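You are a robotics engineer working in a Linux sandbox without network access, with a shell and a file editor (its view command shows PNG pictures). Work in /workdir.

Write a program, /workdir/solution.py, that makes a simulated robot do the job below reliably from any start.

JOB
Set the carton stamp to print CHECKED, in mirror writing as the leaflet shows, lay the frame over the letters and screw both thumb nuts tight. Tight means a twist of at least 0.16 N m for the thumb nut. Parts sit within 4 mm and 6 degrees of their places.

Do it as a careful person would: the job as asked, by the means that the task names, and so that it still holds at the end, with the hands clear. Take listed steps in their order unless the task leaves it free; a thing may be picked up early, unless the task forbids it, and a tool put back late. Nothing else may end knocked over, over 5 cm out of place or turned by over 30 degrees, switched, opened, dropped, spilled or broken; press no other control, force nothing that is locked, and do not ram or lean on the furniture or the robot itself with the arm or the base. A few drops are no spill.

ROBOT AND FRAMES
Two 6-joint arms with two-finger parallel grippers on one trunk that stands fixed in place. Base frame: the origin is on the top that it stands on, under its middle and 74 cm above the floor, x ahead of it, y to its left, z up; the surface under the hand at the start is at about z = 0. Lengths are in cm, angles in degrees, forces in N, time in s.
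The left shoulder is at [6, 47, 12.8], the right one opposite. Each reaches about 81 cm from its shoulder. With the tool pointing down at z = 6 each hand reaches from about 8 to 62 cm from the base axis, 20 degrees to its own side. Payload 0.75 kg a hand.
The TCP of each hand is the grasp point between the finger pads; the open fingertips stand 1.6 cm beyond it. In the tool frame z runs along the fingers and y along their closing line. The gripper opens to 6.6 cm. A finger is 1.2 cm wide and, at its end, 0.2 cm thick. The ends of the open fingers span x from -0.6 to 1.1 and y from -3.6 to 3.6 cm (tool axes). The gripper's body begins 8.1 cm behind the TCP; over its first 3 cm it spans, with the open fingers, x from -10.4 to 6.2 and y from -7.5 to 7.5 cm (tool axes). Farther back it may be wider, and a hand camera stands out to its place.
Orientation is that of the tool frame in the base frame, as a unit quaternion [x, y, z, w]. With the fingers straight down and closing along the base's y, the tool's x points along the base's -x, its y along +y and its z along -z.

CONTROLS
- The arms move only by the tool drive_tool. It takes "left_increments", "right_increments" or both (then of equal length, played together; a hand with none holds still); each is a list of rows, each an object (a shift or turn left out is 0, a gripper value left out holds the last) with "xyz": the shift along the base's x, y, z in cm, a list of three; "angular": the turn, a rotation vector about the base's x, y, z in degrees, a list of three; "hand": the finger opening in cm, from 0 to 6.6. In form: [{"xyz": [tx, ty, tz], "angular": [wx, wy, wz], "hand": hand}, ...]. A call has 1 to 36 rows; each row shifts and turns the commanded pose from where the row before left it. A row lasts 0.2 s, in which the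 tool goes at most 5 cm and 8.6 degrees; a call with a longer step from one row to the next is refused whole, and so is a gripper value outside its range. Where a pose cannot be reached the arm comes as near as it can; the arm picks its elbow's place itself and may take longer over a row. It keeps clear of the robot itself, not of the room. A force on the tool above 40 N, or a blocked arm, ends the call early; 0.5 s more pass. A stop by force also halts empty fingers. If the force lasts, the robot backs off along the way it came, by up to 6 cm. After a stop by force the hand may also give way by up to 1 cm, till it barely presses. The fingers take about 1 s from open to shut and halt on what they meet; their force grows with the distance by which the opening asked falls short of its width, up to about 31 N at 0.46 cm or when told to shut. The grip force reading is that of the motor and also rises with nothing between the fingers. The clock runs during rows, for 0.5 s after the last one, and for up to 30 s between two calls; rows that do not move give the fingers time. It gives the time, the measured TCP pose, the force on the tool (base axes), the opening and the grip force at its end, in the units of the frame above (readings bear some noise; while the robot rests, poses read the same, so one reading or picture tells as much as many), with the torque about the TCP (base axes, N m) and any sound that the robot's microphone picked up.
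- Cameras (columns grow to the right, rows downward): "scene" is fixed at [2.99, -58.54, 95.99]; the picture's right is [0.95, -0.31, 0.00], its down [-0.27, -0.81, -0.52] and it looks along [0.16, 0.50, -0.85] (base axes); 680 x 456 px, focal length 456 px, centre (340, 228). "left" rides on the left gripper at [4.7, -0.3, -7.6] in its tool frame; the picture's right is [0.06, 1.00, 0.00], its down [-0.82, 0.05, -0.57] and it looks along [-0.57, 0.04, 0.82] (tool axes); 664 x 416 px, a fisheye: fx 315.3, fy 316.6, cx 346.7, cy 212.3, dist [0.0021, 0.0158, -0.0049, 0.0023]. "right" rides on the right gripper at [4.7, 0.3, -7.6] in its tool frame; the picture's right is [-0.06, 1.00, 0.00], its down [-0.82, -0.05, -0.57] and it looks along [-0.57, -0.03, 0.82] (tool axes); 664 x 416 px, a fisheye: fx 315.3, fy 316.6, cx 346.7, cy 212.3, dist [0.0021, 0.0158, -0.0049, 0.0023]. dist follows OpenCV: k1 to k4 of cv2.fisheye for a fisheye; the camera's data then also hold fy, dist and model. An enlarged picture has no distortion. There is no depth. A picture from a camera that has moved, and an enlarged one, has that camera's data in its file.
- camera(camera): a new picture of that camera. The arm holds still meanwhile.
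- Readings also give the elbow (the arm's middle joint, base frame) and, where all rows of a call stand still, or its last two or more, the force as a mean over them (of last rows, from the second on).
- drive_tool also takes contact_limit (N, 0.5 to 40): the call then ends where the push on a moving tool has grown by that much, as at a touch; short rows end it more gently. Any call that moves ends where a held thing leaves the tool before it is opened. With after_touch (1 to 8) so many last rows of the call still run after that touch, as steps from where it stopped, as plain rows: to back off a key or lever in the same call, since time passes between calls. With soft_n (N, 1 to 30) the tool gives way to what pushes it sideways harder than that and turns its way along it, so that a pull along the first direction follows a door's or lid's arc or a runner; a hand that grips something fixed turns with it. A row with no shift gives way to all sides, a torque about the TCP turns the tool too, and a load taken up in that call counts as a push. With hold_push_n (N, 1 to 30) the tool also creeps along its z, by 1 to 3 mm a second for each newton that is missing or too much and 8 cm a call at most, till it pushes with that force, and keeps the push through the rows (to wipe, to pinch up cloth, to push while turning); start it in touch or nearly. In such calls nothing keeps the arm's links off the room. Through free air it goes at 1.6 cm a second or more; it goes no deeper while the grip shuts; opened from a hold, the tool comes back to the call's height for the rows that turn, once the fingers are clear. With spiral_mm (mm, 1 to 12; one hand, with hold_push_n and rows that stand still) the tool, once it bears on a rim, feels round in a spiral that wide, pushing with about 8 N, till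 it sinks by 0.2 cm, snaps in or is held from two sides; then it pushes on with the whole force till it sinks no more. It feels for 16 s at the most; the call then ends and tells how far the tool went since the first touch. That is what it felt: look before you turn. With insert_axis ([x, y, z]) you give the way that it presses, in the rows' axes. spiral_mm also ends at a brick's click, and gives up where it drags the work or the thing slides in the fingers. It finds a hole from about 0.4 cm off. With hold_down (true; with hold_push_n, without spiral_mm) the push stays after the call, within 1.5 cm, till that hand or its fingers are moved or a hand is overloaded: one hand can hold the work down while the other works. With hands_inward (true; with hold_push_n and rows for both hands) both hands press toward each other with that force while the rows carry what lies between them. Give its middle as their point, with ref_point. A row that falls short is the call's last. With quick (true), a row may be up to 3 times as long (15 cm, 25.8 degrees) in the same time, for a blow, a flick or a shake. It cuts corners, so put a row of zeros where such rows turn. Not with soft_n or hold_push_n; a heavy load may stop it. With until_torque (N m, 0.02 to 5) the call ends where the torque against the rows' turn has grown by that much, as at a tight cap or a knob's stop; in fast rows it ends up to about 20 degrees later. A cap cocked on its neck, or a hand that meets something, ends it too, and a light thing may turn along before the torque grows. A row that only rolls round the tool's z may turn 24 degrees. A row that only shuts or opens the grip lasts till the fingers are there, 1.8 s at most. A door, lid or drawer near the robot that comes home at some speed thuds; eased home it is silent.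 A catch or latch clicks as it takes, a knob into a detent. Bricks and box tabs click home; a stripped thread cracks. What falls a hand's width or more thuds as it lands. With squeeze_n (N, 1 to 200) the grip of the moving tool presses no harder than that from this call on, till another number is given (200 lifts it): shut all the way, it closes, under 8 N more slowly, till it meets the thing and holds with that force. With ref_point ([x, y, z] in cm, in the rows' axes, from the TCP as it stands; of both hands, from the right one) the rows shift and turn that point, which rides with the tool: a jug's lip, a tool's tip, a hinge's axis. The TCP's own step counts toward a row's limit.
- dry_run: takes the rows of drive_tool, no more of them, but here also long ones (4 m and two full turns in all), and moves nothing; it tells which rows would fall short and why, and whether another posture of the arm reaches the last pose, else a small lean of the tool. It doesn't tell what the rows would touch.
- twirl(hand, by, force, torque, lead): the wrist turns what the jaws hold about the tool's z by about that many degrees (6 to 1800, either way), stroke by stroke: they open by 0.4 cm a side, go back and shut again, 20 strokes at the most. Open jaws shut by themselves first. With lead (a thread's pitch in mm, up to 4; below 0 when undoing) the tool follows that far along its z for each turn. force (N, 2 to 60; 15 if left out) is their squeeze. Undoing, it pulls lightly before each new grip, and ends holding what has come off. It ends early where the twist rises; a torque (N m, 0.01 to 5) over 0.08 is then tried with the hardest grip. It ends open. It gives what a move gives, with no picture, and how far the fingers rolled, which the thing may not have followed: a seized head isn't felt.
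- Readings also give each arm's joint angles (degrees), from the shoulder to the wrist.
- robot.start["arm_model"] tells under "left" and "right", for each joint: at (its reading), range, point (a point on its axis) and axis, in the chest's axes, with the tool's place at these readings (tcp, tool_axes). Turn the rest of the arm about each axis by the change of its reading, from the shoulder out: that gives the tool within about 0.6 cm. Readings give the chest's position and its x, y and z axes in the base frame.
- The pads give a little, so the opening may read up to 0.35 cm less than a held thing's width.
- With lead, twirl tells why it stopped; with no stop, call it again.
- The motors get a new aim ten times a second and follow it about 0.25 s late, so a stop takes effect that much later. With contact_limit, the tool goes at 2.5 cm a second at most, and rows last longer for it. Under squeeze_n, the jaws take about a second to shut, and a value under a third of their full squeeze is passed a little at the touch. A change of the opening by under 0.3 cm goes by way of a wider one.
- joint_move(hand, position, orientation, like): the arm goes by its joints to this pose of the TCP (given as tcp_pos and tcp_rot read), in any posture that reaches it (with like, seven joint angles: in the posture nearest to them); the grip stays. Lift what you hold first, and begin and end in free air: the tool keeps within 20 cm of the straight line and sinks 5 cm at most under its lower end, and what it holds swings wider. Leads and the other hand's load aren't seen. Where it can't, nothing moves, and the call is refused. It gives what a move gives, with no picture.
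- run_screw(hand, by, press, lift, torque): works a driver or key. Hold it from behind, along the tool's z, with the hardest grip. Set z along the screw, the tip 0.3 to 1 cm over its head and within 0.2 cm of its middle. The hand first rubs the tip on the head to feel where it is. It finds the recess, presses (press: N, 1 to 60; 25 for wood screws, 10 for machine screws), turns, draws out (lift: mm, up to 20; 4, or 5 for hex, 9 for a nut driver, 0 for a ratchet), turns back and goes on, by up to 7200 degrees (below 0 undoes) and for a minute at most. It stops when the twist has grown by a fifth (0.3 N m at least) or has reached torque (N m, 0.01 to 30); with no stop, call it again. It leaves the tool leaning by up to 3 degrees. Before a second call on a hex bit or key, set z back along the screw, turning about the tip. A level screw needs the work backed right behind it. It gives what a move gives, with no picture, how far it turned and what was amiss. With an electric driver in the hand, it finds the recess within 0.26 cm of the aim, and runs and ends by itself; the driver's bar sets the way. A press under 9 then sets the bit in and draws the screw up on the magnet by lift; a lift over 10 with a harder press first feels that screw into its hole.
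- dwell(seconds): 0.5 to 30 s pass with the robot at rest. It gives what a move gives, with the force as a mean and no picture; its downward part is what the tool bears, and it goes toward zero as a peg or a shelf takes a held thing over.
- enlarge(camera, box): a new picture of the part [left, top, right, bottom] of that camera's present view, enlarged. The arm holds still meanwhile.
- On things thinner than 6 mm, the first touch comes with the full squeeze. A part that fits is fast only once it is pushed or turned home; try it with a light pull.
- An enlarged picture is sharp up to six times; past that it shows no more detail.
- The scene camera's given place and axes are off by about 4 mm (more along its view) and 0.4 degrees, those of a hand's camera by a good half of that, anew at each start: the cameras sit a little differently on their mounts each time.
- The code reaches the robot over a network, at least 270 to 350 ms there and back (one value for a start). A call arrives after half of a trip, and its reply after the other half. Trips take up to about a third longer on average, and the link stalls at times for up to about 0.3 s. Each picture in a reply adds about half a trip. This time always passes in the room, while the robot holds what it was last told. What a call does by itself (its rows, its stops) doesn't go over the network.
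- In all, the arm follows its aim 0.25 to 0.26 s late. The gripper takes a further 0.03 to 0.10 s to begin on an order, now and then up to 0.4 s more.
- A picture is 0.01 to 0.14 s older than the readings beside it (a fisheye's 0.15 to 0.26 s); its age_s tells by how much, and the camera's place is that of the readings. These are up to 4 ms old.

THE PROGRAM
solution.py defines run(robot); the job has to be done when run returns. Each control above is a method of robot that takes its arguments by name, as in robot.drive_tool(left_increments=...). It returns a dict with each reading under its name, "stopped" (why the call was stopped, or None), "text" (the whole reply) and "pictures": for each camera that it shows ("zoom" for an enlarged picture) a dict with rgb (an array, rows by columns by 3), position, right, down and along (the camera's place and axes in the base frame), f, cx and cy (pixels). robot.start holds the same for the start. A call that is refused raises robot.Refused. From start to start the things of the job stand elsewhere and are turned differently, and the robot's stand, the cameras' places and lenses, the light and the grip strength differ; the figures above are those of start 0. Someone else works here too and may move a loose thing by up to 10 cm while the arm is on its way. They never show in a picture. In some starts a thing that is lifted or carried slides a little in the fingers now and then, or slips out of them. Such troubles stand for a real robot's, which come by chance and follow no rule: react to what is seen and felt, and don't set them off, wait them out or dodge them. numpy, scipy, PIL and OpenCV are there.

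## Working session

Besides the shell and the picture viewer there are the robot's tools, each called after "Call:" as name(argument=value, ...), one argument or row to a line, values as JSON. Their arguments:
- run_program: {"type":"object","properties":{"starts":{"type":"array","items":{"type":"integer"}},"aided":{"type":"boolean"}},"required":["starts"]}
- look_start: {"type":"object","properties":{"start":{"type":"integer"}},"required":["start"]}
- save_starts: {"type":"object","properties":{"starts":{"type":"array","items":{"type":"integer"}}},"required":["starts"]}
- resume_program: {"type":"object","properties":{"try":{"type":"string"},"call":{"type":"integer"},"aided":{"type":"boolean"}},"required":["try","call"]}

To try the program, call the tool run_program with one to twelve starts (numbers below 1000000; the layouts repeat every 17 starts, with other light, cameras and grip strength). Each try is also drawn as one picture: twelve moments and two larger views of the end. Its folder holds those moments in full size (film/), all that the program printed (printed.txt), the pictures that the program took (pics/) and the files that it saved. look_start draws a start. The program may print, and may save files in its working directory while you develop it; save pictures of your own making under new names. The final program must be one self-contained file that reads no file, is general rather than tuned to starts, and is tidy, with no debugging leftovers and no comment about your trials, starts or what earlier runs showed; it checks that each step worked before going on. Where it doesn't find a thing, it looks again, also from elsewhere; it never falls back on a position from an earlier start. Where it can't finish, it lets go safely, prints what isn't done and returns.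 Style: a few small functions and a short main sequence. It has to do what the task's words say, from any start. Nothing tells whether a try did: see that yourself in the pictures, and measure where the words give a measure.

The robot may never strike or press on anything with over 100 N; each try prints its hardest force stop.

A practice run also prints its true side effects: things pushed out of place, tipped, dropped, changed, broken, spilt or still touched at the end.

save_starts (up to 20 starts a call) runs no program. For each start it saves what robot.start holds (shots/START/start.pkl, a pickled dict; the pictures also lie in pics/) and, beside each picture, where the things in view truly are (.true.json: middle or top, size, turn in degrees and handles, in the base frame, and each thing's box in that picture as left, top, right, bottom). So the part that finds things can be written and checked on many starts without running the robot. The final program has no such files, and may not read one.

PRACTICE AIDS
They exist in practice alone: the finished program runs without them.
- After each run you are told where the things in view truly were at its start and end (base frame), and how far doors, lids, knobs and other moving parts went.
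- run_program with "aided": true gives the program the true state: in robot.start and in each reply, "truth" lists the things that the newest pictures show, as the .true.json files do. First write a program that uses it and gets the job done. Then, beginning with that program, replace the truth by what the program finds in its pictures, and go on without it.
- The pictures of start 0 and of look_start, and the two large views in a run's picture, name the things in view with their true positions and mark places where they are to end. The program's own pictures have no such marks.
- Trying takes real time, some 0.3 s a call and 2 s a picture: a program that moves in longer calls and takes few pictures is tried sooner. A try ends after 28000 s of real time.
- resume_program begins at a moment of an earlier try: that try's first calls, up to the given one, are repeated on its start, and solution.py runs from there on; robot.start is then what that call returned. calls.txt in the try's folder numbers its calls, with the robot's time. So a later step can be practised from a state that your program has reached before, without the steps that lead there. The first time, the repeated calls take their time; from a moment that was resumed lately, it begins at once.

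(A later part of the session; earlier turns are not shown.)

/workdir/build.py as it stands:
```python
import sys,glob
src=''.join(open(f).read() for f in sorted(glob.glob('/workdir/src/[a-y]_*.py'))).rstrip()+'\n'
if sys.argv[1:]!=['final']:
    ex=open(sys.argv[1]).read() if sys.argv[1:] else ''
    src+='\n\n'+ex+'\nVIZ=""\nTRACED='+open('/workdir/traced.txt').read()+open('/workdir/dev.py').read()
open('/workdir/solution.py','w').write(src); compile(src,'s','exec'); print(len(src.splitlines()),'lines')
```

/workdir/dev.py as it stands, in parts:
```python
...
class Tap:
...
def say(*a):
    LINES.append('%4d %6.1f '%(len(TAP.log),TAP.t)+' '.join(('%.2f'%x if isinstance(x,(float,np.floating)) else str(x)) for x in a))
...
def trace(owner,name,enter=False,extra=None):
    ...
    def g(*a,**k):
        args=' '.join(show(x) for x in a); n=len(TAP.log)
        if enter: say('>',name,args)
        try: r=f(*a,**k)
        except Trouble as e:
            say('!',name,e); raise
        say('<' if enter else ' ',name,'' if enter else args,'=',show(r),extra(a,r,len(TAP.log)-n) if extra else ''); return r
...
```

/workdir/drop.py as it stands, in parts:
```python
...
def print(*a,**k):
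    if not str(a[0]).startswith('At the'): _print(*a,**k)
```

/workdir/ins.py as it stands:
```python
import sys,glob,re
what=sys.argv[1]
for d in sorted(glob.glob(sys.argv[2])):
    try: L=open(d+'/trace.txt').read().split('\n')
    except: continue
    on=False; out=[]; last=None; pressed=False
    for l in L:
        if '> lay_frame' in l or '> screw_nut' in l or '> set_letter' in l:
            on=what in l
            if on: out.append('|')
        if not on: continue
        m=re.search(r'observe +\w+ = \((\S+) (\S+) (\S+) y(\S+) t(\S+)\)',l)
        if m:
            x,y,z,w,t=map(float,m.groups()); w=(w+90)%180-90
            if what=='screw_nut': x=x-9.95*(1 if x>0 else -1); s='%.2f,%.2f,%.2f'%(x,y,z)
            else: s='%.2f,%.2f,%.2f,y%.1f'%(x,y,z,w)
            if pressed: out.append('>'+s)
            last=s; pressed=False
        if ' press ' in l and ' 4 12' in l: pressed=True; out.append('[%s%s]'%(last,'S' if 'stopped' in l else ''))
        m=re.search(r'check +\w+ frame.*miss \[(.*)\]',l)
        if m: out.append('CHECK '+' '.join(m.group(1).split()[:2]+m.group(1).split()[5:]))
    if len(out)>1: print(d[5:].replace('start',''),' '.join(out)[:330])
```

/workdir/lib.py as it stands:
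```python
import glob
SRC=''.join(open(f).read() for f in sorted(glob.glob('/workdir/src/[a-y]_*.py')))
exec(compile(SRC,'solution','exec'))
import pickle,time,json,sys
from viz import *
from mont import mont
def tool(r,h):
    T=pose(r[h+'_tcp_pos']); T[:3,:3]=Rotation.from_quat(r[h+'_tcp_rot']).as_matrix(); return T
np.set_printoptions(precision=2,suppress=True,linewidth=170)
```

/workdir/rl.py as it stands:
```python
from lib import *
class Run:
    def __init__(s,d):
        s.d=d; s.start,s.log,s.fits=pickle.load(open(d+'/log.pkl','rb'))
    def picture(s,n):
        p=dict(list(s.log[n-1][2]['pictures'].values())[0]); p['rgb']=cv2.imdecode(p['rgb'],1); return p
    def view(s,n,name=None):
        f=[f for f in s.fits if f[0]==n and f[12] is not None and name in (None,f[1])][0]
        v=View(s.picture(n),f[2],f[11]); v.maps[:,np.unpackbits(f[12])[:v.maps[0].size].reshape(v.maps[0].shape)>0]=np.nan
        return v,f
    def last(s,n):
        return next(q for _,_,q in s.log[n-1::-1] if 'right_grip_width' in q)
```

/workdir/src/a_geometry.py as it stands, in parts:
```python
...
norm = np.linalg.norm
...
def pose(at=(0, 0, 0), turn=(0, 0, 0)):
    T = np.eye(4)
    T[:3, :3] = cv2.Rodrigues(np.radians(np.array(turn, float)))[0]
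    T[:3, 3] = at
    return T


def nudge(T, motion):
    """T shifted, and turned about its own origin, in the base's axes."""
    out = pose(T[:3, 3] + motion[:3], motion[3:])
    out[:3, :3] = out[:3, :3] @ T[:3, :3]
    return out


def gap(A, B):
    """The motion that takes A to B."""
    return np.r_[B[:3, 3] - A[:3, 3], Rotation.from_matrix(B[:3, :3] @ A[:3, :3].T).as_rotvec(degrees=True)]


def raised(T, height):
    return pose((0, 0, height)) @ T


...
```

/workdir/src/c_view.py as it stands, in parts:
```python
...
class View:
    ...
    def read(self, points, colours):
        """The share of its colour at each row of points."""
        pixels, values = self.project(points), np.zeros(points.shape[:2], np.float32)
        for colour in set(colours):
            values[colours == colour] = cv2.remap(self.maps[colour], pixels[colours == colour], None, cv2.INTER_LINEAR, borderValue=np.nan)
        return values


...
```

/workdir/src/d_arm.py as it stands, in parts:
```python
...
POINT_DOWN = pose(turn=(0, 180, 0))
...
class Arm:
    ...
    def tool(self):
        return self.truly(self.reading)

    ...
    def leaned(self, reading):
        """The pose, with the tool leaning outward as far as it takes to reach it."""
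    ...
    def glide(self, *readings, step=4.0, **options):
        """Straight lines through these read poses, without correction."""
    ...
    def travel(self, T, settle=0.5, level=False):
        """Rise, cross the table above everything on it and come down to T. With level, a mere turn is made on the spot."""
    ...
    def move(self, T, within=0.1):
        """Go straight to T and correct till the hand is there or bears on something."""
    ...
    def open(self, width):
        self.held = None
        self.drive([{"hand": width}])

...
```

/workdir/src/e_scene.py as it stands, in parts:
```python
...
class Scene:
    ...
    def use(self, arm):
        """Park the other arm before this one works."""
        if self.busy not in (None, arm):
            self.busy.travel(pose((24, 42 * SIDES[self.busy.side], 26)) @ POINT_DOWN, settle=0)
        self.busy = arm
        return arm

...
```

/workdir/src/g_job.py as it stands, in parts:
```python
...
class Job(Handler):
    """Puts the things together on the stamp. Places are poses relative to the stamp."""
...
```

```bash
cd /workdir; cat > t25.py <<'E'
from rl import *
rows=[]
for d in sorted(glob.glob('runs/01[46]_*')):
    try: R=Run(d)
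    except Exception as e: continue
    best={}
    for f in R.fits:
        if f[1]=='stamp':
            k=(f[0],f[8].tobytes())
            if k not in best or f[4]>best[k][4]: best[k]=f
    for f in best.values():
        s=gap(f[8],f[3]); rows.append((norm(s/[1,1,1,3,3,3]),f[4],f[6],f[0],d[5:],R.log[f[0]-1][0]))
for lo,hi in((0,.3),(.3,.7),(.7,1.2),(1.2,2),(2,99)):
    a=np.array([r[1] for r in rows if lo<=r[0]<hi and r[1]>.45]); print(lo,hi,len(a),np.histogram(a,[.45,.55,.65,.75,.85,1])[0])
for r in rows:
    if r[0]>.7 and .45<r[1]<.75: print('%.1f sh%.2f seen%.2f #%d %s %s'%r)
E
python3 t25.py
```

```text
0 0.3 1141 [  14   13   24   55 1035]
0.3 0.7 77 [ 2  1  1  5 68]
0.7 1.2 31 [ 3  0  1  1 26]
1.2 2 9 [1 1 0 5 2]
2 99 10 [0 1 0 1 8]
1.2 sh0.61 seen0.04 #5 014_start29 camera
1.1 sh0.46 seen0.10 #19 014_start29 camera
1.3 sh0.50 seen0.12 #19 014_start31 camera
4.2 sh0.57 seen0.08 #5 016_start24 camera
1.0 sh0.49 seen0.52 #523 016_start28 enlarge
0.8 sh0.52 seen0.53 #530 016_start28 enlarge
1.1 sh0.69 seen0.80 #23 016_start32 camera
```

```bash
cd /workdir; cat > ex5.py <<'E'
def experiment(robot):
    job=Job(robot); rng=np.random.default_rng(1)
    for arm,at,yaw in ((job.arms[0],(25,-10,17),-90),(job.arms[0],(30,0,17),90),(job.arms[0],(20,-20,17),25),(job.arms[1],(25,-5,17),-90)):
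        job.use(arm); T=pose(at,(0,0,yaw))@POINT_DOWN; T=arm.leaned(T)
        arm.travel(raised(T,1.6),0.5)
        for step,gain in ((0.25,0.7),(0.15,0.7),(0.25,1.0),(0.35,0.7)):
            goal=nudge(T,np.r_[rng.normal(0,0.12,2),0,rng.normal(0,0.4,3)])
            arm.move(raised(goal,1.6),0.3); out=[]
            for k in range(int(2.6/step)):
                m=gain*gap(arm.reading,goal); m[2]=-step; before=arm.reading
                arm.glide(nudge(arm.reading,m)); g=gap(arm.reading,goal)
                out.append((*g[:2],before[2,3]-arm.reading[2,3],norm(g[3:5]),g[5],arm.push))
            o=np.array(out); say(arm.side,at,step,gain)
            for name,row in zip('x y dz tilt yaw F'.split(),o.T): say('   %4s'%name,' '.join('%3d'%round(v*(100 if name in 'xydz' else 10)) for v in row))
    arm=job.use(job.arms[0])
    for at,yaw in (((25,-10,5),0),((1,13,2.6),-106),((13.4,-33.8,2.2),15),((13.4,-33.8,2.2),195),((1,13,9.6),-106)):
        T=pose(at,(0,0,yaw))@POINT_DOWN
        marks=[arm.reading,raised(T,16),raised(T,7),T]; rows=[gap(a,b) for a,b in zip(marks,marks[1:])]
        r=robot.dry_run(right_increments=[{"xyz":m[:3].tolist(),"angular":m[3:].tolist()} for m in rows]); say(at,{k:v for k,v in r.items() if k!='pictures'})
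E
python3 build.py ex5.py
```

```text
1334 lines
```

Call:
run_program(
  starts=[27,28],
)

```text
start 27: the program ran to its end; ended at 236 s after 217 calls; force stops 0; side effects: none; picture: runs/017_start27/film.png
truly, at the start (base frame, cm): letter d block middle [15.1, 21.1, 1.3], turned 79.0 degrees; letter e block middle [38.5, -10.6, 1.3], turned -116.0 degrees; letter k block middle [30.9, 36.6, 1.3], turned 144.0 degrees; letter c block middle [47.4, 21.3, 1.3], turned 5.0 degrees; letter e block middle [20.8, 16.5, 1.3], turned -19.0 degrees; letter h block middle [40.0, 3.5, 1.3], turned 29.0 degrees; letter c block middle [17.9, -5.3, 1.3], turned 48.0 degrees; type frame middle [26.6, -39.8, 1.6], turned -94.0 degrees; thumb nut middle [15.0, -11.7, 0.6], turned 25.0 degrees; thumb nut middle [22.2, -20.6, 0.6], turned 88.0 degrees; carton stamp middle [30.0, -10.0, 5.8], turned -90.0 degrees; letter a block middle [36.3, 11.7, 1.7], turned -92.0 degrees; type tray middle [33.0, 19.5, 0.5], turned -90.0 degrees; stamp leaflet middle [61.2, -14.8, 13.3], turned -75.0 degrees
truly, at the end (base frame, cm): letter d block middle [15.1, 21.1, 1.3], turned 79.0 degrees; letter e block middle [38.5, -10.6, 1.3], turned -116.0 degrees; letter k block middle [30.9, 36.6, 1.3], turned 144.0 degrees; letter c block middle [47.4, 21.3, 1.3], turned 5.0 degrees; letter e block middle [20.8, 16.5, 1.3], turned -19.0 degrees; letter h block middle [40.0, 3.5, 1.3], turned 29.0 degrees; letter c block middle [17.9, -5.3, 1.3], turned 48.0 degrees; type frame middle [26.6, -39.8, 1.6], turned -94.0 degrees; thumb nut middle [15.0, -11.7, 0.6], turned 25.0 degrees; thumb nut middle [22.2, -20.6, 0.6], turned 88.0 degrees; frame rest middle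 [26.6, -39.8, 0.7], turned -94.0 degrees; type tray middle [33.0, 19.5, 0.5], turned -90.0 degrees; carton stamp middle [30.0, -10.0, 5.8], turned -90.0 degrees; letter a block middle [36.3, 11.7, 1.7], turned -92.0 degrees
calls 217 pics 0 sim 234 real 154 cpu 1 troubles 0

start 28: the program ran to its end; ended at 245 s after 215 calls; force stops 0; side effects: none; picture: runs/017_start28/film.png
truly, at the start (base frame, cm): letter d block middle [45.4, 27.6, 1.3], turned -98.0 degrees; letter e block middle [37.6, 2.5, 1.3], turned -79.0 degrees; letter k block middle [41.8, 46.8, 1.3], turned 117.0 degrees; letter c block middle [45.1, 19.4, 1.3], turned -41.0 degrees; letter e block middle [31.8, 45.4, 1.3], turned 108.0 degrees; letter h block middle [41.6, 13.0, 1.3], turned 18.0 degrees; letter c block middle [14.9, 9.0, 1.3], turned 70.0 degrees; type frame middle [37.4, -31.8, 1.6], turned -60.0 degrees; thumb nut middle [17.4, -38.1, 0.6], turned 98.0 degrees; thumb nut middle [45.2, -16.2, 0.6], turned 176.0 degrees; type tray middle [33.0, 29.5, 0.5], turned -90.0 degrees; letter a block middle [36.3, 21.7, 1.7], turned -92.0 degrees; frame rest middle [37.4, -31.8, 0.7], turned -60.0 degrees
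truly, at the end (base frame, cm): letter d block middle [45.4, 27.6, 1.3], turned -98.0 degrees; letter e block middle [37.6, 2.5, 1.3], turned -79.0 degrees; letter k block middle [41.8, 46.8, 1.3], turned 117.0 degrees; letter c block middle [45.1, 19.4, 1.3], turned -41.0 degrees; letter e block middle [31.8, 45.4, 1.3], turned 108.0 degrees; letter h block middle [41.6, 13.0, 1.3], turned 18.0 degrees; letter c block middle [14.9, 9.0, 1.3], turned 70.0 degrees; type frame middle [37.4, -31.8, 1.6], turned -60.0 degrees; thumb nut middle [17.4, -38.1, 0.6], turned 98.0 degrees; thumb nut middle [45.2, -16.2, 0.6], turned 176.0 degrees; frame rest middle [37.4, -31.8, 0.7], turned -60.0 degrees; type tray middle [33.0, 29.5, 0.5], turned -90.0 degrees; letter a block middle [36.3, 21.7, 1.7], turned -92.0 degrees
calls 215 pics 0 sim 244 real 158 cpu 1 troubles 0
```

```bash
cd /workdir; grep -v ' move ' runs/017_start27/trace.txt | cut -c13- | grep -v -E '^ *(tilt|yaw) ' | head -42; echo; grep -v ' move ' runs/017_start28/trace.txt | cut -c13- | sed -n '1,14p;85,98p'; tail -5 runs/017_start27/trace.txt | cut -c1-600
```

```text
right (25, -10, 17) 0.25 0.70
      x  11  -3   2  -2   0   0   0  -2  -2   0
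      y   1   0   7   0  -1   2   3   5   6   7
     dz  14  24  34  21  12  23   1  13   1  14
      F   9  12   7   8   1  16  -6   9   7  15
right (25, -10, 17) 0.15 0.70
      x  -2 -10  -7  -7  -7  -8   2   3   2   7   7   6   7  -9 -11 -12  -5
      y -17 -14  -5   6   8   0   0   2   2   8   8   6   0   0  -4  -6   2
     dz  -3  15  25  32   9  -1  11  22   6   0   0   0   6  17  14   3  22
      F   9  10  14  10   5  12   6   9   8  -4  -9   4   3   9  -2   9   1
right (25, -10, 17) 0.25 1.00
      x  -1   1   5  11  -1  -4   1   2  -3  -4
      y  -8  -9  -2  -2   1  -1   5  10  -4  -4
     dz  -2  30  24  48   7   6  19  12  23  23
      F   5   5  10  -3   2   9   5   6   6  13
right (25, -10, 17) 0.35 0.70
      x -11  -4  -3   1  13  16   1
      y -16   2   4   5  -1  -4  -1
     dz -10  30  14  11  19  15  38
      F   5   4   1   5   7  12   7
right (30, 0, 17) 0.25 0.70
      x  -9  -3   0  10   7   0   0  -2  -4  -4
      y -15  -5  -1 -10  -1  -1   8   5  -1   4
     dz  23  78  58  54  20  29  23   5  12  48
      F  11  15   2  15  15  11  12  12  14   6
right (30, 0, 17) 0.15 0.70
      x   5   3   9   0  -9  -1  -2  -3  -4  -2  -1  -2  -6  -1   0  13   4
      y  -7 -13  -6  -5  -5   8   8   3   4   4   4   2  -1   3   5  -2  -3
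     dz  73  60  33   2  28  11  22  -3  28  19  -2  -2   1  11  -1  -1  13
      F  14  20  11   1  12   9  15   9   6  12  -8   0  11   0  12   7  13
right (30, 0, 17) 0.25 1.00
      x  11  -4  -6  -6  -4   7  -3  -5  -9  -4
      y  -1   0 -10  -2  -7   7  -3   9   3   3
     dz  14  14  25  87 101  18   5  43  10  15
      F  -5   0   2  16   8  11  12  -1  12  -3
right (30, 0, 17) 0.35 0.70
      x  -7  -6  -4   4   9  10  16
      y  -5  -4  -4  -9  -5  -5   6
     dz  53  85  66  69  36  33  33
      F  17  19   5  15  -5  -1  13
right (20, -20, 17) 0.25 0.70
      x  -7  -4   0   5   3   4   2   1   0   2

right (25, -10, 17) 0.25 0.70
      x -34 -16 -10  -7  -4   3   9   5   7  11
      y -36  -5  -3   3   2   4   4  -1  -2   1
     dz   1  59  27  34  19   8  23   7  19   2
   tilt   5   4   4   1   2   1   2   3   6   4
    yaw  -1  -1   0  -1   2   2   2   0   0   0
      F   1  17   4   7  11   5   0   4   5   1
right (25, -10, 17) 0.15 0.70
      x  -9  -7  -4   0  -2  -3   2   0   4   6   2  -7  -9  -5  -1   5  12
      y -15 -11  -3   3  -1  -1   3   0  -1  -1   2   4   1   6   8   6  -1
     dz  -8  21  28  26   0  10  27   1  12  13   0   2   4   9  11  10  13
   tilt   2   1   2   2   1   1   1   2   2   2   3   3   3   3   2   3   3
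    yaw   0   0   0   0   0   0   0   0   0   1   1   0   0   0   0   0   0
      F   7  14  13   3  11   4  14  10   6   1   8  15  12  10  17   7   5
left (25, -5, 17) 0.25 0.70
      x -22 -19 -13   1   5   6   7   6   4   3
      y  18   1  -7  11   1   9  -3  -6   1  -1
     dz   9  83  95  27  25  16  34  -2  11  12
   tilt   3   7   8   2   2   2   2   2   4   4
    yaw   3  -1  -2  -1  -1   1   1   1   1   1
      F  -7  15  13   9   7  11  -2   3  13   7
left (25, -5, 17) 0.15 0.70
      x  -8 -10   2  12  14  11   2  -6  -6 -11 -13 -10  -7   6   6   6   3
      y   6   9   7  13  10   1   2  -7  -3  -7  -3  -4  -4 -13 -13  -4   3
     dz   1  31  82  77  17  18   8  14  15   6  -1   7  -1   0  -1  -2  -2
   tilt   1   1   7   7   7   4   4   1   2   2   3   3   3   2   1   1   4
    yaw  -1   1   0   1   1   2   2  -1  -2  -1  -1  -1  -1   1   1   1   2
      F   7  15   5  17  12   2   5  18   4   6   8  -1  15  -8  -7  -7  -9
 213  234.1 (25, -10, 5) {'stopped': None, 'text': 'every row is in reach', 'every row is in reach': ''}
 214  234.1 (1, 13, 2.6) {'stopped': None, 'text': 'right hand would fall short: row 1, 2, 3 (row 1: joint 6 at its end (1 is at the shoulder); short by 11.6 cm and 21.0 degrees; no clear posture reaches the last pose from here)', 'right hand would fall short': 'row 1, 2, 3 (row 1: joint 6 at its end (1 is at the shoulder); short by 11.6 cm and 21.0 degrees; no clear posture reaches the last pose from here)'}
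 215  234.1 (13.4, -33.8, 2.2) {'stopped': None, 'text': "right hand would fall short: row 3 (row 3: the arm would meet the robot's body; short by 5.8 cm and 0.0 degrees; no clear posture reaches the last pose from here; it does with the tool turned by [-29.0, -8.0, -1.0] degrees about the base axes)", 'right hand would fall short': "row 3 (row 3: the arm would meet the robot's body; short by 5.8 cm and 0.0 degrees; no clear posture reaches the last pose from here; it does with the tool turned by [-29.0, -8.0, -1.0] degrees about the base axes)"}
 216  234.1 (13.4, -33.8, 2.2) {'stopped': None, 'text': 'right hand would fall short: row 1, 2, 3 (row 1: joint 6 at its end (1 is at the shoulder); short by 3.6 cm and 38.0 degrees; no clear posture reaches the last pose from here; it does with the tool turned by [-29.0, -8.0, 1.0] degrees about the base axes)', 'right hand would fall short': 'row 1, 2, 3 (row 1: joint 6 at its end (1 is at the shoulder); short by 3.6 cm and 38.0 degrees; no clear posture reaches the last pose from here; it does with the tool turned by [-29.0, -8.0, 1.0] degrees about the base axes)'}
 217  234.1 (1, 13, 9.6) {'stopped': None, 'text': 'right hand would fall short: row 1, 2, 3 (row 1: joint 6 at its end (1 is at the shoulder); short by 11.5 cm and 21.0 degrees; no clear posture reaches the last pose from here)', 'right hand would fall short': 'row 1, 2, 3 (row 1: joint 6 at its end (1 is at the shoulder); short by 11.5 cm and 21.0 degrees; no clear posture reaches the last pose from here)'}
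```

```bash
cd /workdir; python3 - <<'E'
from rl import *
R=Run('runs/017_start27'); C=tool(R.start,'right')
for n,(name,kw,r) in enumerate(R.log[:92]):
    if 'right_increments' not in kw: continue
    d=np.zeros(6)
    for q in kw['right_increments']:
        m=np.r_[q.get('xyz',[0,0,0]),q.get('angular',[0,0,0])]; C=nudge(C,m); d+=m
    T=tool(r,'right')
    if n<16 or 27<n<36 or 50<n<84: print(n+1,'d',d[:3],'cmd-act',gap(T,C)[:3],'F',r['right_contact_force'],'q',r['right_joint angles'][:2]+r['right_joint angles'][3:6],'lim' if 'contact_limit' in kw else '',r['stopped'] or '')
E
```

```text
1 d [-3.63 -6.15 -9.03] cmd-act [-0.02  0.09  0.11] F [1.0, 3.1, -0.2] q [63.3, 12.4, 82.1, -1.2, 87.3]  
2 d [-0.02  0.09  0.11] cmd-act [ 0.12 -0.01  0.2 ] F [1.4, 2.6, 0.8] q [63.2, 11.4, 83.5, -0.4, 85.2]  
3 d [ 0.13 -0.   -0.25] cmd-act [ 0.18 -0.    0.09] F [0.7, 3.6, 0.9] q [63.2, 11.3, 83.8, -0.4, 84.7]  
4 d [ 0.08  0.01 -0.25] cmd-act [ 0.12 -0.    0.08] F [1.3, 1.8, 1.2] q [63.0, 11.3, 84.3, -0.3, 83.9]  
5 d [-0.02 -0.   -0.25] cmd-act [0.15 0.06 0.17] F [0.6, 2.3, 0.7] q [63.0, 11.3, 85.0, -0.3, 83.4]  
6 d [ 0.02  0.05 -0.25] cmd-act [0.12 0.04 0.13] F [0.4, 2.4, 0.8] q [63.0, 11.3, 85.4, -0.3, 82.7]  
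7 d [-0.01 -0.   -0.25] cmd-act [0.13 0.03 0.  ] F [0.6, 2.6, 0.1] q [62.9, 11.2, 85.7, -0.3, 82.4]  
8 d [ 0.   -0.01 -0.25] cmd-act [ 0.13  0.05 -0.02] F [0.3, 2.9, 1.6] q [62.9, 11.2, 86.2, -0.3, 81.9]  
9 d [ 0.    0.01 -0.25] cmd-act [ 0.13  0.08 -0.26] F [0.6, 0.1, -0.6] q [62.9, 11.2, 86.2, -0.3, 81.9]  
10 d [ 0.    0.02 -0.25] cmd-act [ 0.11  0.12 -0.38] F [-0.8, 0.7, 0.9] q [62.9, 11.2, 86.5, -0.3, 81.6]  
11 d [-0.01  0.03 -0.25] cmd-act [ 0.1   0.16 -0.62] F [0.0, 0.3, 0.7] q [62.9, 11.2, 86.5, -0.3, 81.6]  
12 d [-0.01  0.04 -0.25] cmd-act [ 0.1   0.21 -0.73] F [0.1, 0.8, 1.5] q [62.9, 11.2, 86.7, -0.3, 81.3]  
13 d [ 0.01 -0.09  1.66] cmd-act [0.31 0.32 0.04] F [-0.9, -1.4, -1.6] q [62.9, 11.5, 84.7, 0.0, 84.6]  
14 d [0.2  0.11 0.77] cmd-act [0.27 0.29 0.17] F [0.2, -1.2, -0.6] q [62.7, 11.5, 83.4, 0.1, 85.4]  
15 d [-0.03 -0.02 -0.15] cmd-act [ 0.27  0.13 -0.01] F [0.6, 2.4, 0.9] q [62.5, 11.5, 83.4, 0.6, 85.1]  
16 d [-0.01 -0.12 -0.15] cmd-act [ 0.17  0.03 -0.01] F [0.7, 2.3, 1.0] q [62.5, 11.5, 83.7, 0.4, 84.7]  
29 d [-0.06 -0.   -0.15] cmd-act [ 0.1   0.24 -0.55] F [-0.9, -2.4, -0.2] q [62.5, 11.6, 86.2, 0.3, 82.0]  
30 d [-0.07 -0.03 -0.15] cmd-act [ 0.01  0.19 -0.67] F [0.0, 0.6, 0.9] q [62.5, 11.6, 86.3, 0.3, 81.9]  
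31 d [-0.08 -0.05 -0.15] cmd-act [ 0.    0.22 -0.6 ] F [1.0, 1.3, 0.1] q [62.5, 11.6, 86.7, 0.3, 81.7]  
32 d [-0.1   0.15  1.91] cmd-act [ 0.11  0.33 -0.1 ] F [-0.2, -1.9, -0.7] q [62.9, 11.6, 84.0, 0.0, 85.0]  
33 d [0.1  0.11 0.5 ] cmd-act [ 0.03  0.31 -0.18] F [-0.9, -1.4, -1.9] q [63.0, 11.6, 82.8, -0.3, 85.8]  
34 d [-0.08 -0.01 -0.25] cmd-act [ 0.02  0.23 -0.45] F [0.6, -0.2, 0.5] q [63.1, 11.6, 82.8, -0.3, 85.7]  
35 d [-0.01 -0.08 -0.25] cmd-act [ 0.04  0.14 -0.4 ] F [1.3, 1.4, 0.5] q [63.1, 11.6, 83.4, -0.3, 85.1]  
36 d [ 0.01 -0.09 -0.25] cmd-act [ 0.09  0.11 -0.41] F [1.2, 2.1, 1.0] q [63.1, 11.6, 83.9, -0.3, 84.7]  
52 d [ 0.09 -0.   -0.35] cmd-act [ 0.32  0.09 -0.69] F [0.2, -0.7, 1.2] q [62.9, 11.1, 85.4, 0.0, 83.0]  
53 d [ 0.11 -0.02 -0.35] cmd-act [ 0.29  0.1  -0.66] F [-0.3, -1.5, 0.7] q [62.9, 11.6, 85.5, -0.4, 82.9]  
54 d [4.94 9.99 1.27] cmd-act [ 0.14  0.15 -0.11] F [-2.7, -4.5, -2.5] q [62.8, 38.1, 41.7, 0.0, 100.0]  
55 d [-0.15  0.02  0.55] cmd-act [ 0.2   0.21 -0.07] F [-0.8, -3.4, -1.0] q [62.8, 38.2, 40.6, 0.4, 101.2]  
56 d [ 0.04  0.05 -0.25] cmd-act [ 0.09  0.04 -0.09] F [1.1, 2.1, 1.1] q [62.8, 38.2, 41.0, 0.4, 100.2]  
57 d [-0.06 -0.11 -0.25] cmd-act [0.09 0.03 0.44] F [2.1, 2.8, 1.5] q [62.8, 38.1, 42.6, 0.4, 99.3]  
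58 d [-0.02 -0.04 -0.25] cmd-act [0.1  0.04 0.77] F [1.9, 4.2, 0.2] q [62.8, 38.1, 43.8, 0.4, 98.5]  
59 d [ 0.   -0.01 -0.25] cmd-act [ 0.2  -0.06  1.06] F [2.5, 6.3, 1.5] q [62.7, 37.9, 45.2, 1.0, 97.2]  
60 d [ 0.07 -0.07 -0.25] cmd-act [ 0.24 -0.04  1.01] F [2.8, 6.1, 1.5] q [62.7, 37.3, 46.7, 0.8, 96.1]  
61 d [ 0.05 -0.01 -0.25] cmd-act [ 0.22 -0.05  1.05] F [2.2, 5.3, 1.1] q [62.7, 37.0, 47.8, 0.7, 95.1]  
62 d [ 0.   -0.01 -0.25] cmd-act [0.22 0.03 1.03] F [2.7, 4.8, 1.2] q [62.7, 36.7, 48.7, 0.6, 94.4]  
63 d [ 0.    0.05 -0.25] cmd-act [0.2  0.05 0.83] F [1.9, 3.1, 1.2] q [62.7, 36.6, 49.0, 0.6, 94.0]  
64 d [-0.01  0.03 -0.25] cmd-act [0.17 0.02 0.7 ] F [2.4, 5.3, 1.4] q [62.7, 36.6, 49.3, 0.5, 93.6]  
65 d [-0.03 -0.01 -0.25] cmd-act [0.14 0.06 0.93] F [2.3, 4.7, 0.6] q [62.7, 36.5, 50.3, 0.5, 92.8]  
66 d [-0.27  0.05  3.54] cmd-act [ 0.14  0.24 -0.26] F [-2.0, -3.9, -2.7] q [63.0, 37.4, 39.7, 0.1, 102.1]  
67 d [ 0.    0.18 -0.81] cmd-act [ 0.08  0.26 -0.3 ] F [-1.6, -4.2, -1.8] q [63.2, 38.9, 38.5, -0.4, 102.8] lim 
68 d [-0.07  0.02 -0.42] cmd-act [ 0.09  0.11 -0.19] F [0.3, 2.3, 0.3] q [63.3, 39.0, 39.2, 0.0, 102.1]  
69 d [ 0.01 -0.11 -0.15] cmd-act [0.14 0.09 0.39] F [1.2, 3.5, 1.4] q [63.2, 39.0, 40.7, 0.0, 101.3]  
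70 d [ 0.04 -0.05 -0.15] cmd-act [ 0.16 -0.02  0.84] F [2.3, 4.6, 2.0] q [63.2, 39.0, 41.9, 0.0, 100.2]  
71 d [ 0.02 -0.09 -0.15] cmd-act [ 0.24 -0.05  1.02] F [2.7, 4.7, 1.1] q [63.2, 37.8, 44.7, 0.1, 98.0]  
72 d [ 0.07 -0.04 -0.15] cmd-act [ 0.21 -0.08  0.89] F [1.4, 5.6, 0.1] q [63.1, 37.7, 44.8, 0.1, 97.9]  
73 d [ 0.   -0.04 -0.15] cmd-act [ 0.13 -0.11  1.02] F [3.3, 5.1, 1.2] q [63.1, 37.5, 45.7, -0.1, 97.0]  
74 d [-0.06 -0.04 -0.15] cmd-act [ 0.15 -0.02  0.98] F [2.3, 4.6, 0.9] q [63.1, 37.1, 46.7, -0.1, 96.4]  
75 d [-0.    0.06 -0.15] cmd-act [0.13 0.04 1.05] F [2.1, 5.1, 1.5] q [63.1, 37.0, 47.2, -0.1, 96.0]  
76 d [-0.01  0.06 -0.15] cmd-act [0.11 0.04 0.87] F [2.6, 4.7, 0.9] q [63.1, 37.0, 47.2, -0.1, 95.9]  
77 d [-0.02  0.02 -0.15] cmd-act [0.08 0.07 1.  ] F [3.6, 4.9, 0.6] q [63.1, 36.9, 47.9, 0.0, 95.3]  
78 d [-0.03  0.03 -0.15] cmd-act [0.08 0.1  1.04] F [2.6, 5.3, 1.2] q [63.1, 36.9, 48.3, 0.0, 94.9]  
79 d [-0.01  0.03 -0.15] cmd-act [0.07 0.13 0.87] F [1.8, 2.8, -0.8] q [63.1, 36.9, 48.4, 0.0, 94.9]  
80 d [-0.    0.03 -0.15] cmd-act [0.06 0.13 0.7 ] F [-0.1, -0.5, 0.0] q [63.1, 36.8, 48.3, 0.0, 94.8]  
81 d [-0.01  0.01 -0.15] cmd-act [0.01 0.12 0.56] F [1.6, 3.2, 1.1] q [63.1, 36.8, 48.4, 0.0, 94.7]  
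82 d [-0.04 -0.01 -0.15] cmd-act [0.02 0.15 0.52] F [0.1, 0.1, 0.0] q [63.1, 36.8, 48.6, 0.0, 94.7]  
83 d [-0.    0.02 -0.15] cmd-act [0.02 0.19 0.36] F [0.8, 2.4, 1.2] q [63.1, 36.8, 48.6, 0.0, 94.7]  
84 d [ 0.    0.03 -0.15] cmd-act [0.16 0.15 0.2 ] F [-0.2, -0.1, 0.7] q [63.1, 36.8, 48.6, 0.4, 94.7]  
```

```bash
cd /workdir; python3 ins.py screw_nut 'runs/01[46]*' | cut -c1-260; python3 - <<'E'
import glob,re,collections,numpy as np
cnt=collections.Counter(); sh=[]
for d in glob.glob('/workdir/runs/01[46]*/trace.txt'):
    for seg in open(d).read().split('> set_letter')[1:]:
        seg=seg.split('> lay_frame')[0]
        n=len(re.findall(r' press +\w+ 4 12',seg))
        if n: cnt[n]+=1
print(cnt)
E
grep -h -B12 '! set_letter the E has turned' runs/016_start2[27]/trace.txt | sed 's/  */ /g' | grep -v 'measure stamp' | cut -c1-170 | tail -22
```

```text
014_17 | [0.06,-0.07,2.30] >-0.01,-0.04,1.64 | [0.07,-0.03,2.33] >-0.04,-0.02,1.62
014_19 | [0.06,-0.05,2.26] >0.05,-0.05,1.53 | [0.00,-0.08,2.26] >-0.30,0.05,1.97 [-0.30,0.05,1.97S] >0.09,0.03,1.61
014_21 | [0.03,-0.11,2.21] >-0.32,0.02,2.03 [-0.32,0.02,2.03S] >0.11,0.06,1.53 | [0.11,-0.01,2.49] >-0.06,0.10,1.66 |
014_23 | | [-0.02,0.03,2.45] >0.06,-0.06,1.61 | [-0.03,-0.03,2.59] >-0.11,0.04,1.78
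014_26 | [-0.10,-0.01,2.45] >-0.42,0.29,2.06 [-0.42,0.29,2.06] >-0.74,-0.47,2.04 [-0.05,-0.04,2.50] >0.03,-0.03,1.55 | [0.04,0.05,2.39] >0.04,-0.02,1.53
016_20 | | [0.02,0.03,2.33] >-0.10,0.01,1.65 | | | | | | | |
016_22 | [-0.07,0.08,2.60] >0.00,0.07,1.54 | [-0.04,-0.00,2.54] >0.07,-0.09,1.36
016_24 | | [0.04,-0.03,2.43] >-0.30,0.15,2.10 [-0.30,0.15,2.10] >-0.08,-0.04,1.62 | | | [-0.02,0.01,2.52] >-0.33,0.19,1.94 [-0.33,0.19,1.94S] >0.05,-0.13,1.45
016_25 | [-0.06,0.02,2.43] >0.02,0.03,1.78 | [0.01,-0.01,2.35] >0.01,0.09,1.56
016_27 | [-0.04,-0.11,2.37] >0.03,0.02,1.47 | [-0.08,-0.23,2.29] >-0.05,-0.24,1.79 | | | | | | |
016_32 | [-0.09,0.03,2.42] >-0.12,0.10,1.58 | [0.02,-0.11,2.43] >-0.12,0.05,2.09 [-0.12,0.05,2.09S] >-0.09,0.05,1.64 | | [-0.07,-0.01,2.44] >0.01,0.02,1.02 | | | | |
Counter({1: 85, 2: 10, 4: 4, 3: 1, 6: 1})
 63 119.7 < approach = Pick(2.02 left hand(0.06 0.00 1.28 y180.0 t170.0) True) 
 64 122.9 move left (52.14 24.58 4.87 y40.9 t170.0) 0.15 = None n1 miss [-0.1 -0.1 0. 0.06 0.04 -0.06] F [1.2, -0.9, 2.2]
 65 122.9 measure E (51.74 24.30 0.93 y-139.6 t0.0) [3 3 3 0.30 0.30 30] = (51.74 24.30 0.93 y-139.7 t0.0) #65 sh0.79 e [ 0.01 -0.22 -0.11 -4.02 -1.67 1.15]
 65 122.9 inspect left E(51.81 24.30 0.83 y-139.1 t0.0) = None #65
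 67 126.5 move left (51.70 24.26 2.21 y40.3 t170.0) 0.10 = None n2 miss [ 0.01 -0. 0.1 0.08 0.2 0.13] F [-1.0, 1.3, -0.1]
 68 127.9 close left = None w 2.67
 70 129.4 measure_held left = None #70 sh0.84 grip [ 0.34 0.02 1.08 -0.27 9.68 -0.01]
 70 129.4 ! set_letter the E has turned too far in the fingers
--
 79 137.9 measure E (21.58 16.08 1.53 y-21.7 t0.0) [3 3 3 0.30 0.30 30] = (21.53 16.08 1.53 y-21.7 t0.0) #79 sh0.93 e [-0.03 -0.26 0.35 -2.24 4.32 2.46]
 79 137.9 inspect left E(20.80 16.24 1.21 y-17.9 t0.4) = None #79
 83 150.4 move left (19.94 16.72 9.60 y-21.7 t170.0) 0.80 = None n1 miss [ 0.22 -0.03 -0.55 0.72 0.33 -0.01] F [0.9, -0.7, 0.9]
 84 150.4 measure E (21.34 15.72 1.77 y-21.5 t0.0) [3 3 3 0.30 0.30 30] = (21.40 15.70 1.76 y-21.4 t0.0) #84 sh0.89 e [-0.04 -0.25 0.35 -2.34 4.03 2.56]
 84 150.4 inspect left E(21.53 16.08 1.53 y-21.7 t0.0) = None #84
 84 150.4 < approach = Pick(2.72 left hand(-0.49 0.00 1.18 y-0.0 t170.0) True) 
 87 154.9 move left (20.49 16.06 5.70 y-21.4 t170.0) 0.15 = None n3 miss [ 0.06 -0.01 0.21 -0.38 -0.56 -0.37] F [0.3, 1.1, -0.3]
 88 154.9 measure E (21.29 15.71 1.74 y-22.0 t0.0) [3 3 3 0.30 0.30 30] = (21.31 15.71 1.73 y-21.8 t0.1) #88 sh0.88 e [ 0.06 -0.23 0.37 -2.4 3.79 2.92]
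 88 154.9 inspect left E(21.40 15.70 1.76 y-21.4 t0.0) = None #88
 90 158.7 move left (20.86 15.89 2.91 y-21.8 t170.1) 0.10 = None n2 miss [-0.06 -0.02 -0.14 0.03 0.05 -0.02] F [0.3, -0.7, 0.5]
 91 159.9 close left = None w 2.68
 93 161.3 measure_held left = None #93 sh0.68 grip [ 0.05 0.01 1.29 0.39 -10.3 -0. ]
 93 161.3 ! set_letter the E has turned too far in the fingers
```

```bash
cd /workdir; python3 - <<'E'
from rl import *
for d in sorted(glob.glob('runs/01[46]_*')):
    try: R=Run(d)
    except: continue
    o=[]
    for s in ('right','left'):
        F=[r[s+'_contact_force'][2] for n,kw,r in R.log if s+'_increments' in kw and 'hold_push_n' not in kw and kw[s+'_increments'][-1].get('xyz',[0,0,0])[2]<-0.15 and (r[s+'_tcp_pos'][2]>13.3 or 4.2<r[s+'_tcp_pos'][2]<10)]
        o.append(np.percentile(F,[50,95,100]).round(1) if F else None)
    print(d[5:],*o,' seen',np.percentile([f[6] for f in R.fits if f[1]=='stamp' and R.log[f[0]-1][0]=='enlarge' and f[4]>.7] or [0],[0,5]))
E
```

```text
014_start17 [0.5 1.7 1.9] [0.6 1.6 1.6]  seen [0.09 0.1 ]
014_start19 [0.5 1.5 2.6] [0.6 1.5 1.5]  seen [0.07 0.07]
014_start21 [0.9 2.  2.5] [0.7 1.7 1.8]  seen [0.07 0.08]
014_start23 [0.6 1.7 2. ] [0.9 1.4 1.5]  seen [0.06 0.09]
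014_start26 [0.9 1.8 2.6] [1.  1.6 2.1]  seen [0.07 0.08]
014_start29 [0.6 1.4 1.9] [0.9 2.  2.7]  seen [0.17 0.2 ]
014_start31 [0.3 1.1 1.9] [0.3 0.9 1. ]  seen [0.14 0.14]
016_start20 [0.8 1.7 2.7] [0.8 1.9 2.4]  seen [0.07 0.1 ]
016_start22 [1.  2.  2.1] [1.  2.  2.2]  seen [0.09 0.1 ]
016_start24 [0.6 1.7 2.8] [0.4 1.9 2.2]  seen [0.06 0.11]
016_start25 [0.9 1.9 2.5] [1.1 1.7 1.7]  seen [0.07 0.08]
016_start27 [0.5 1.6 1.8] [1.  1.7 1.8]  seen [0.08 0.09]
016_start28 [ 1.  13.7 31.6] [0.7 1.6 1.7]  seen [0.14 0.15]
016_start30 [0.5 1.5 2. ] [1.4 1.8 1.8]  seen [0.2  0.22]
016_start32 [0.5 1.7 2.3] [0.6 1.4 1.6]  seen [0.08 0.12]
```

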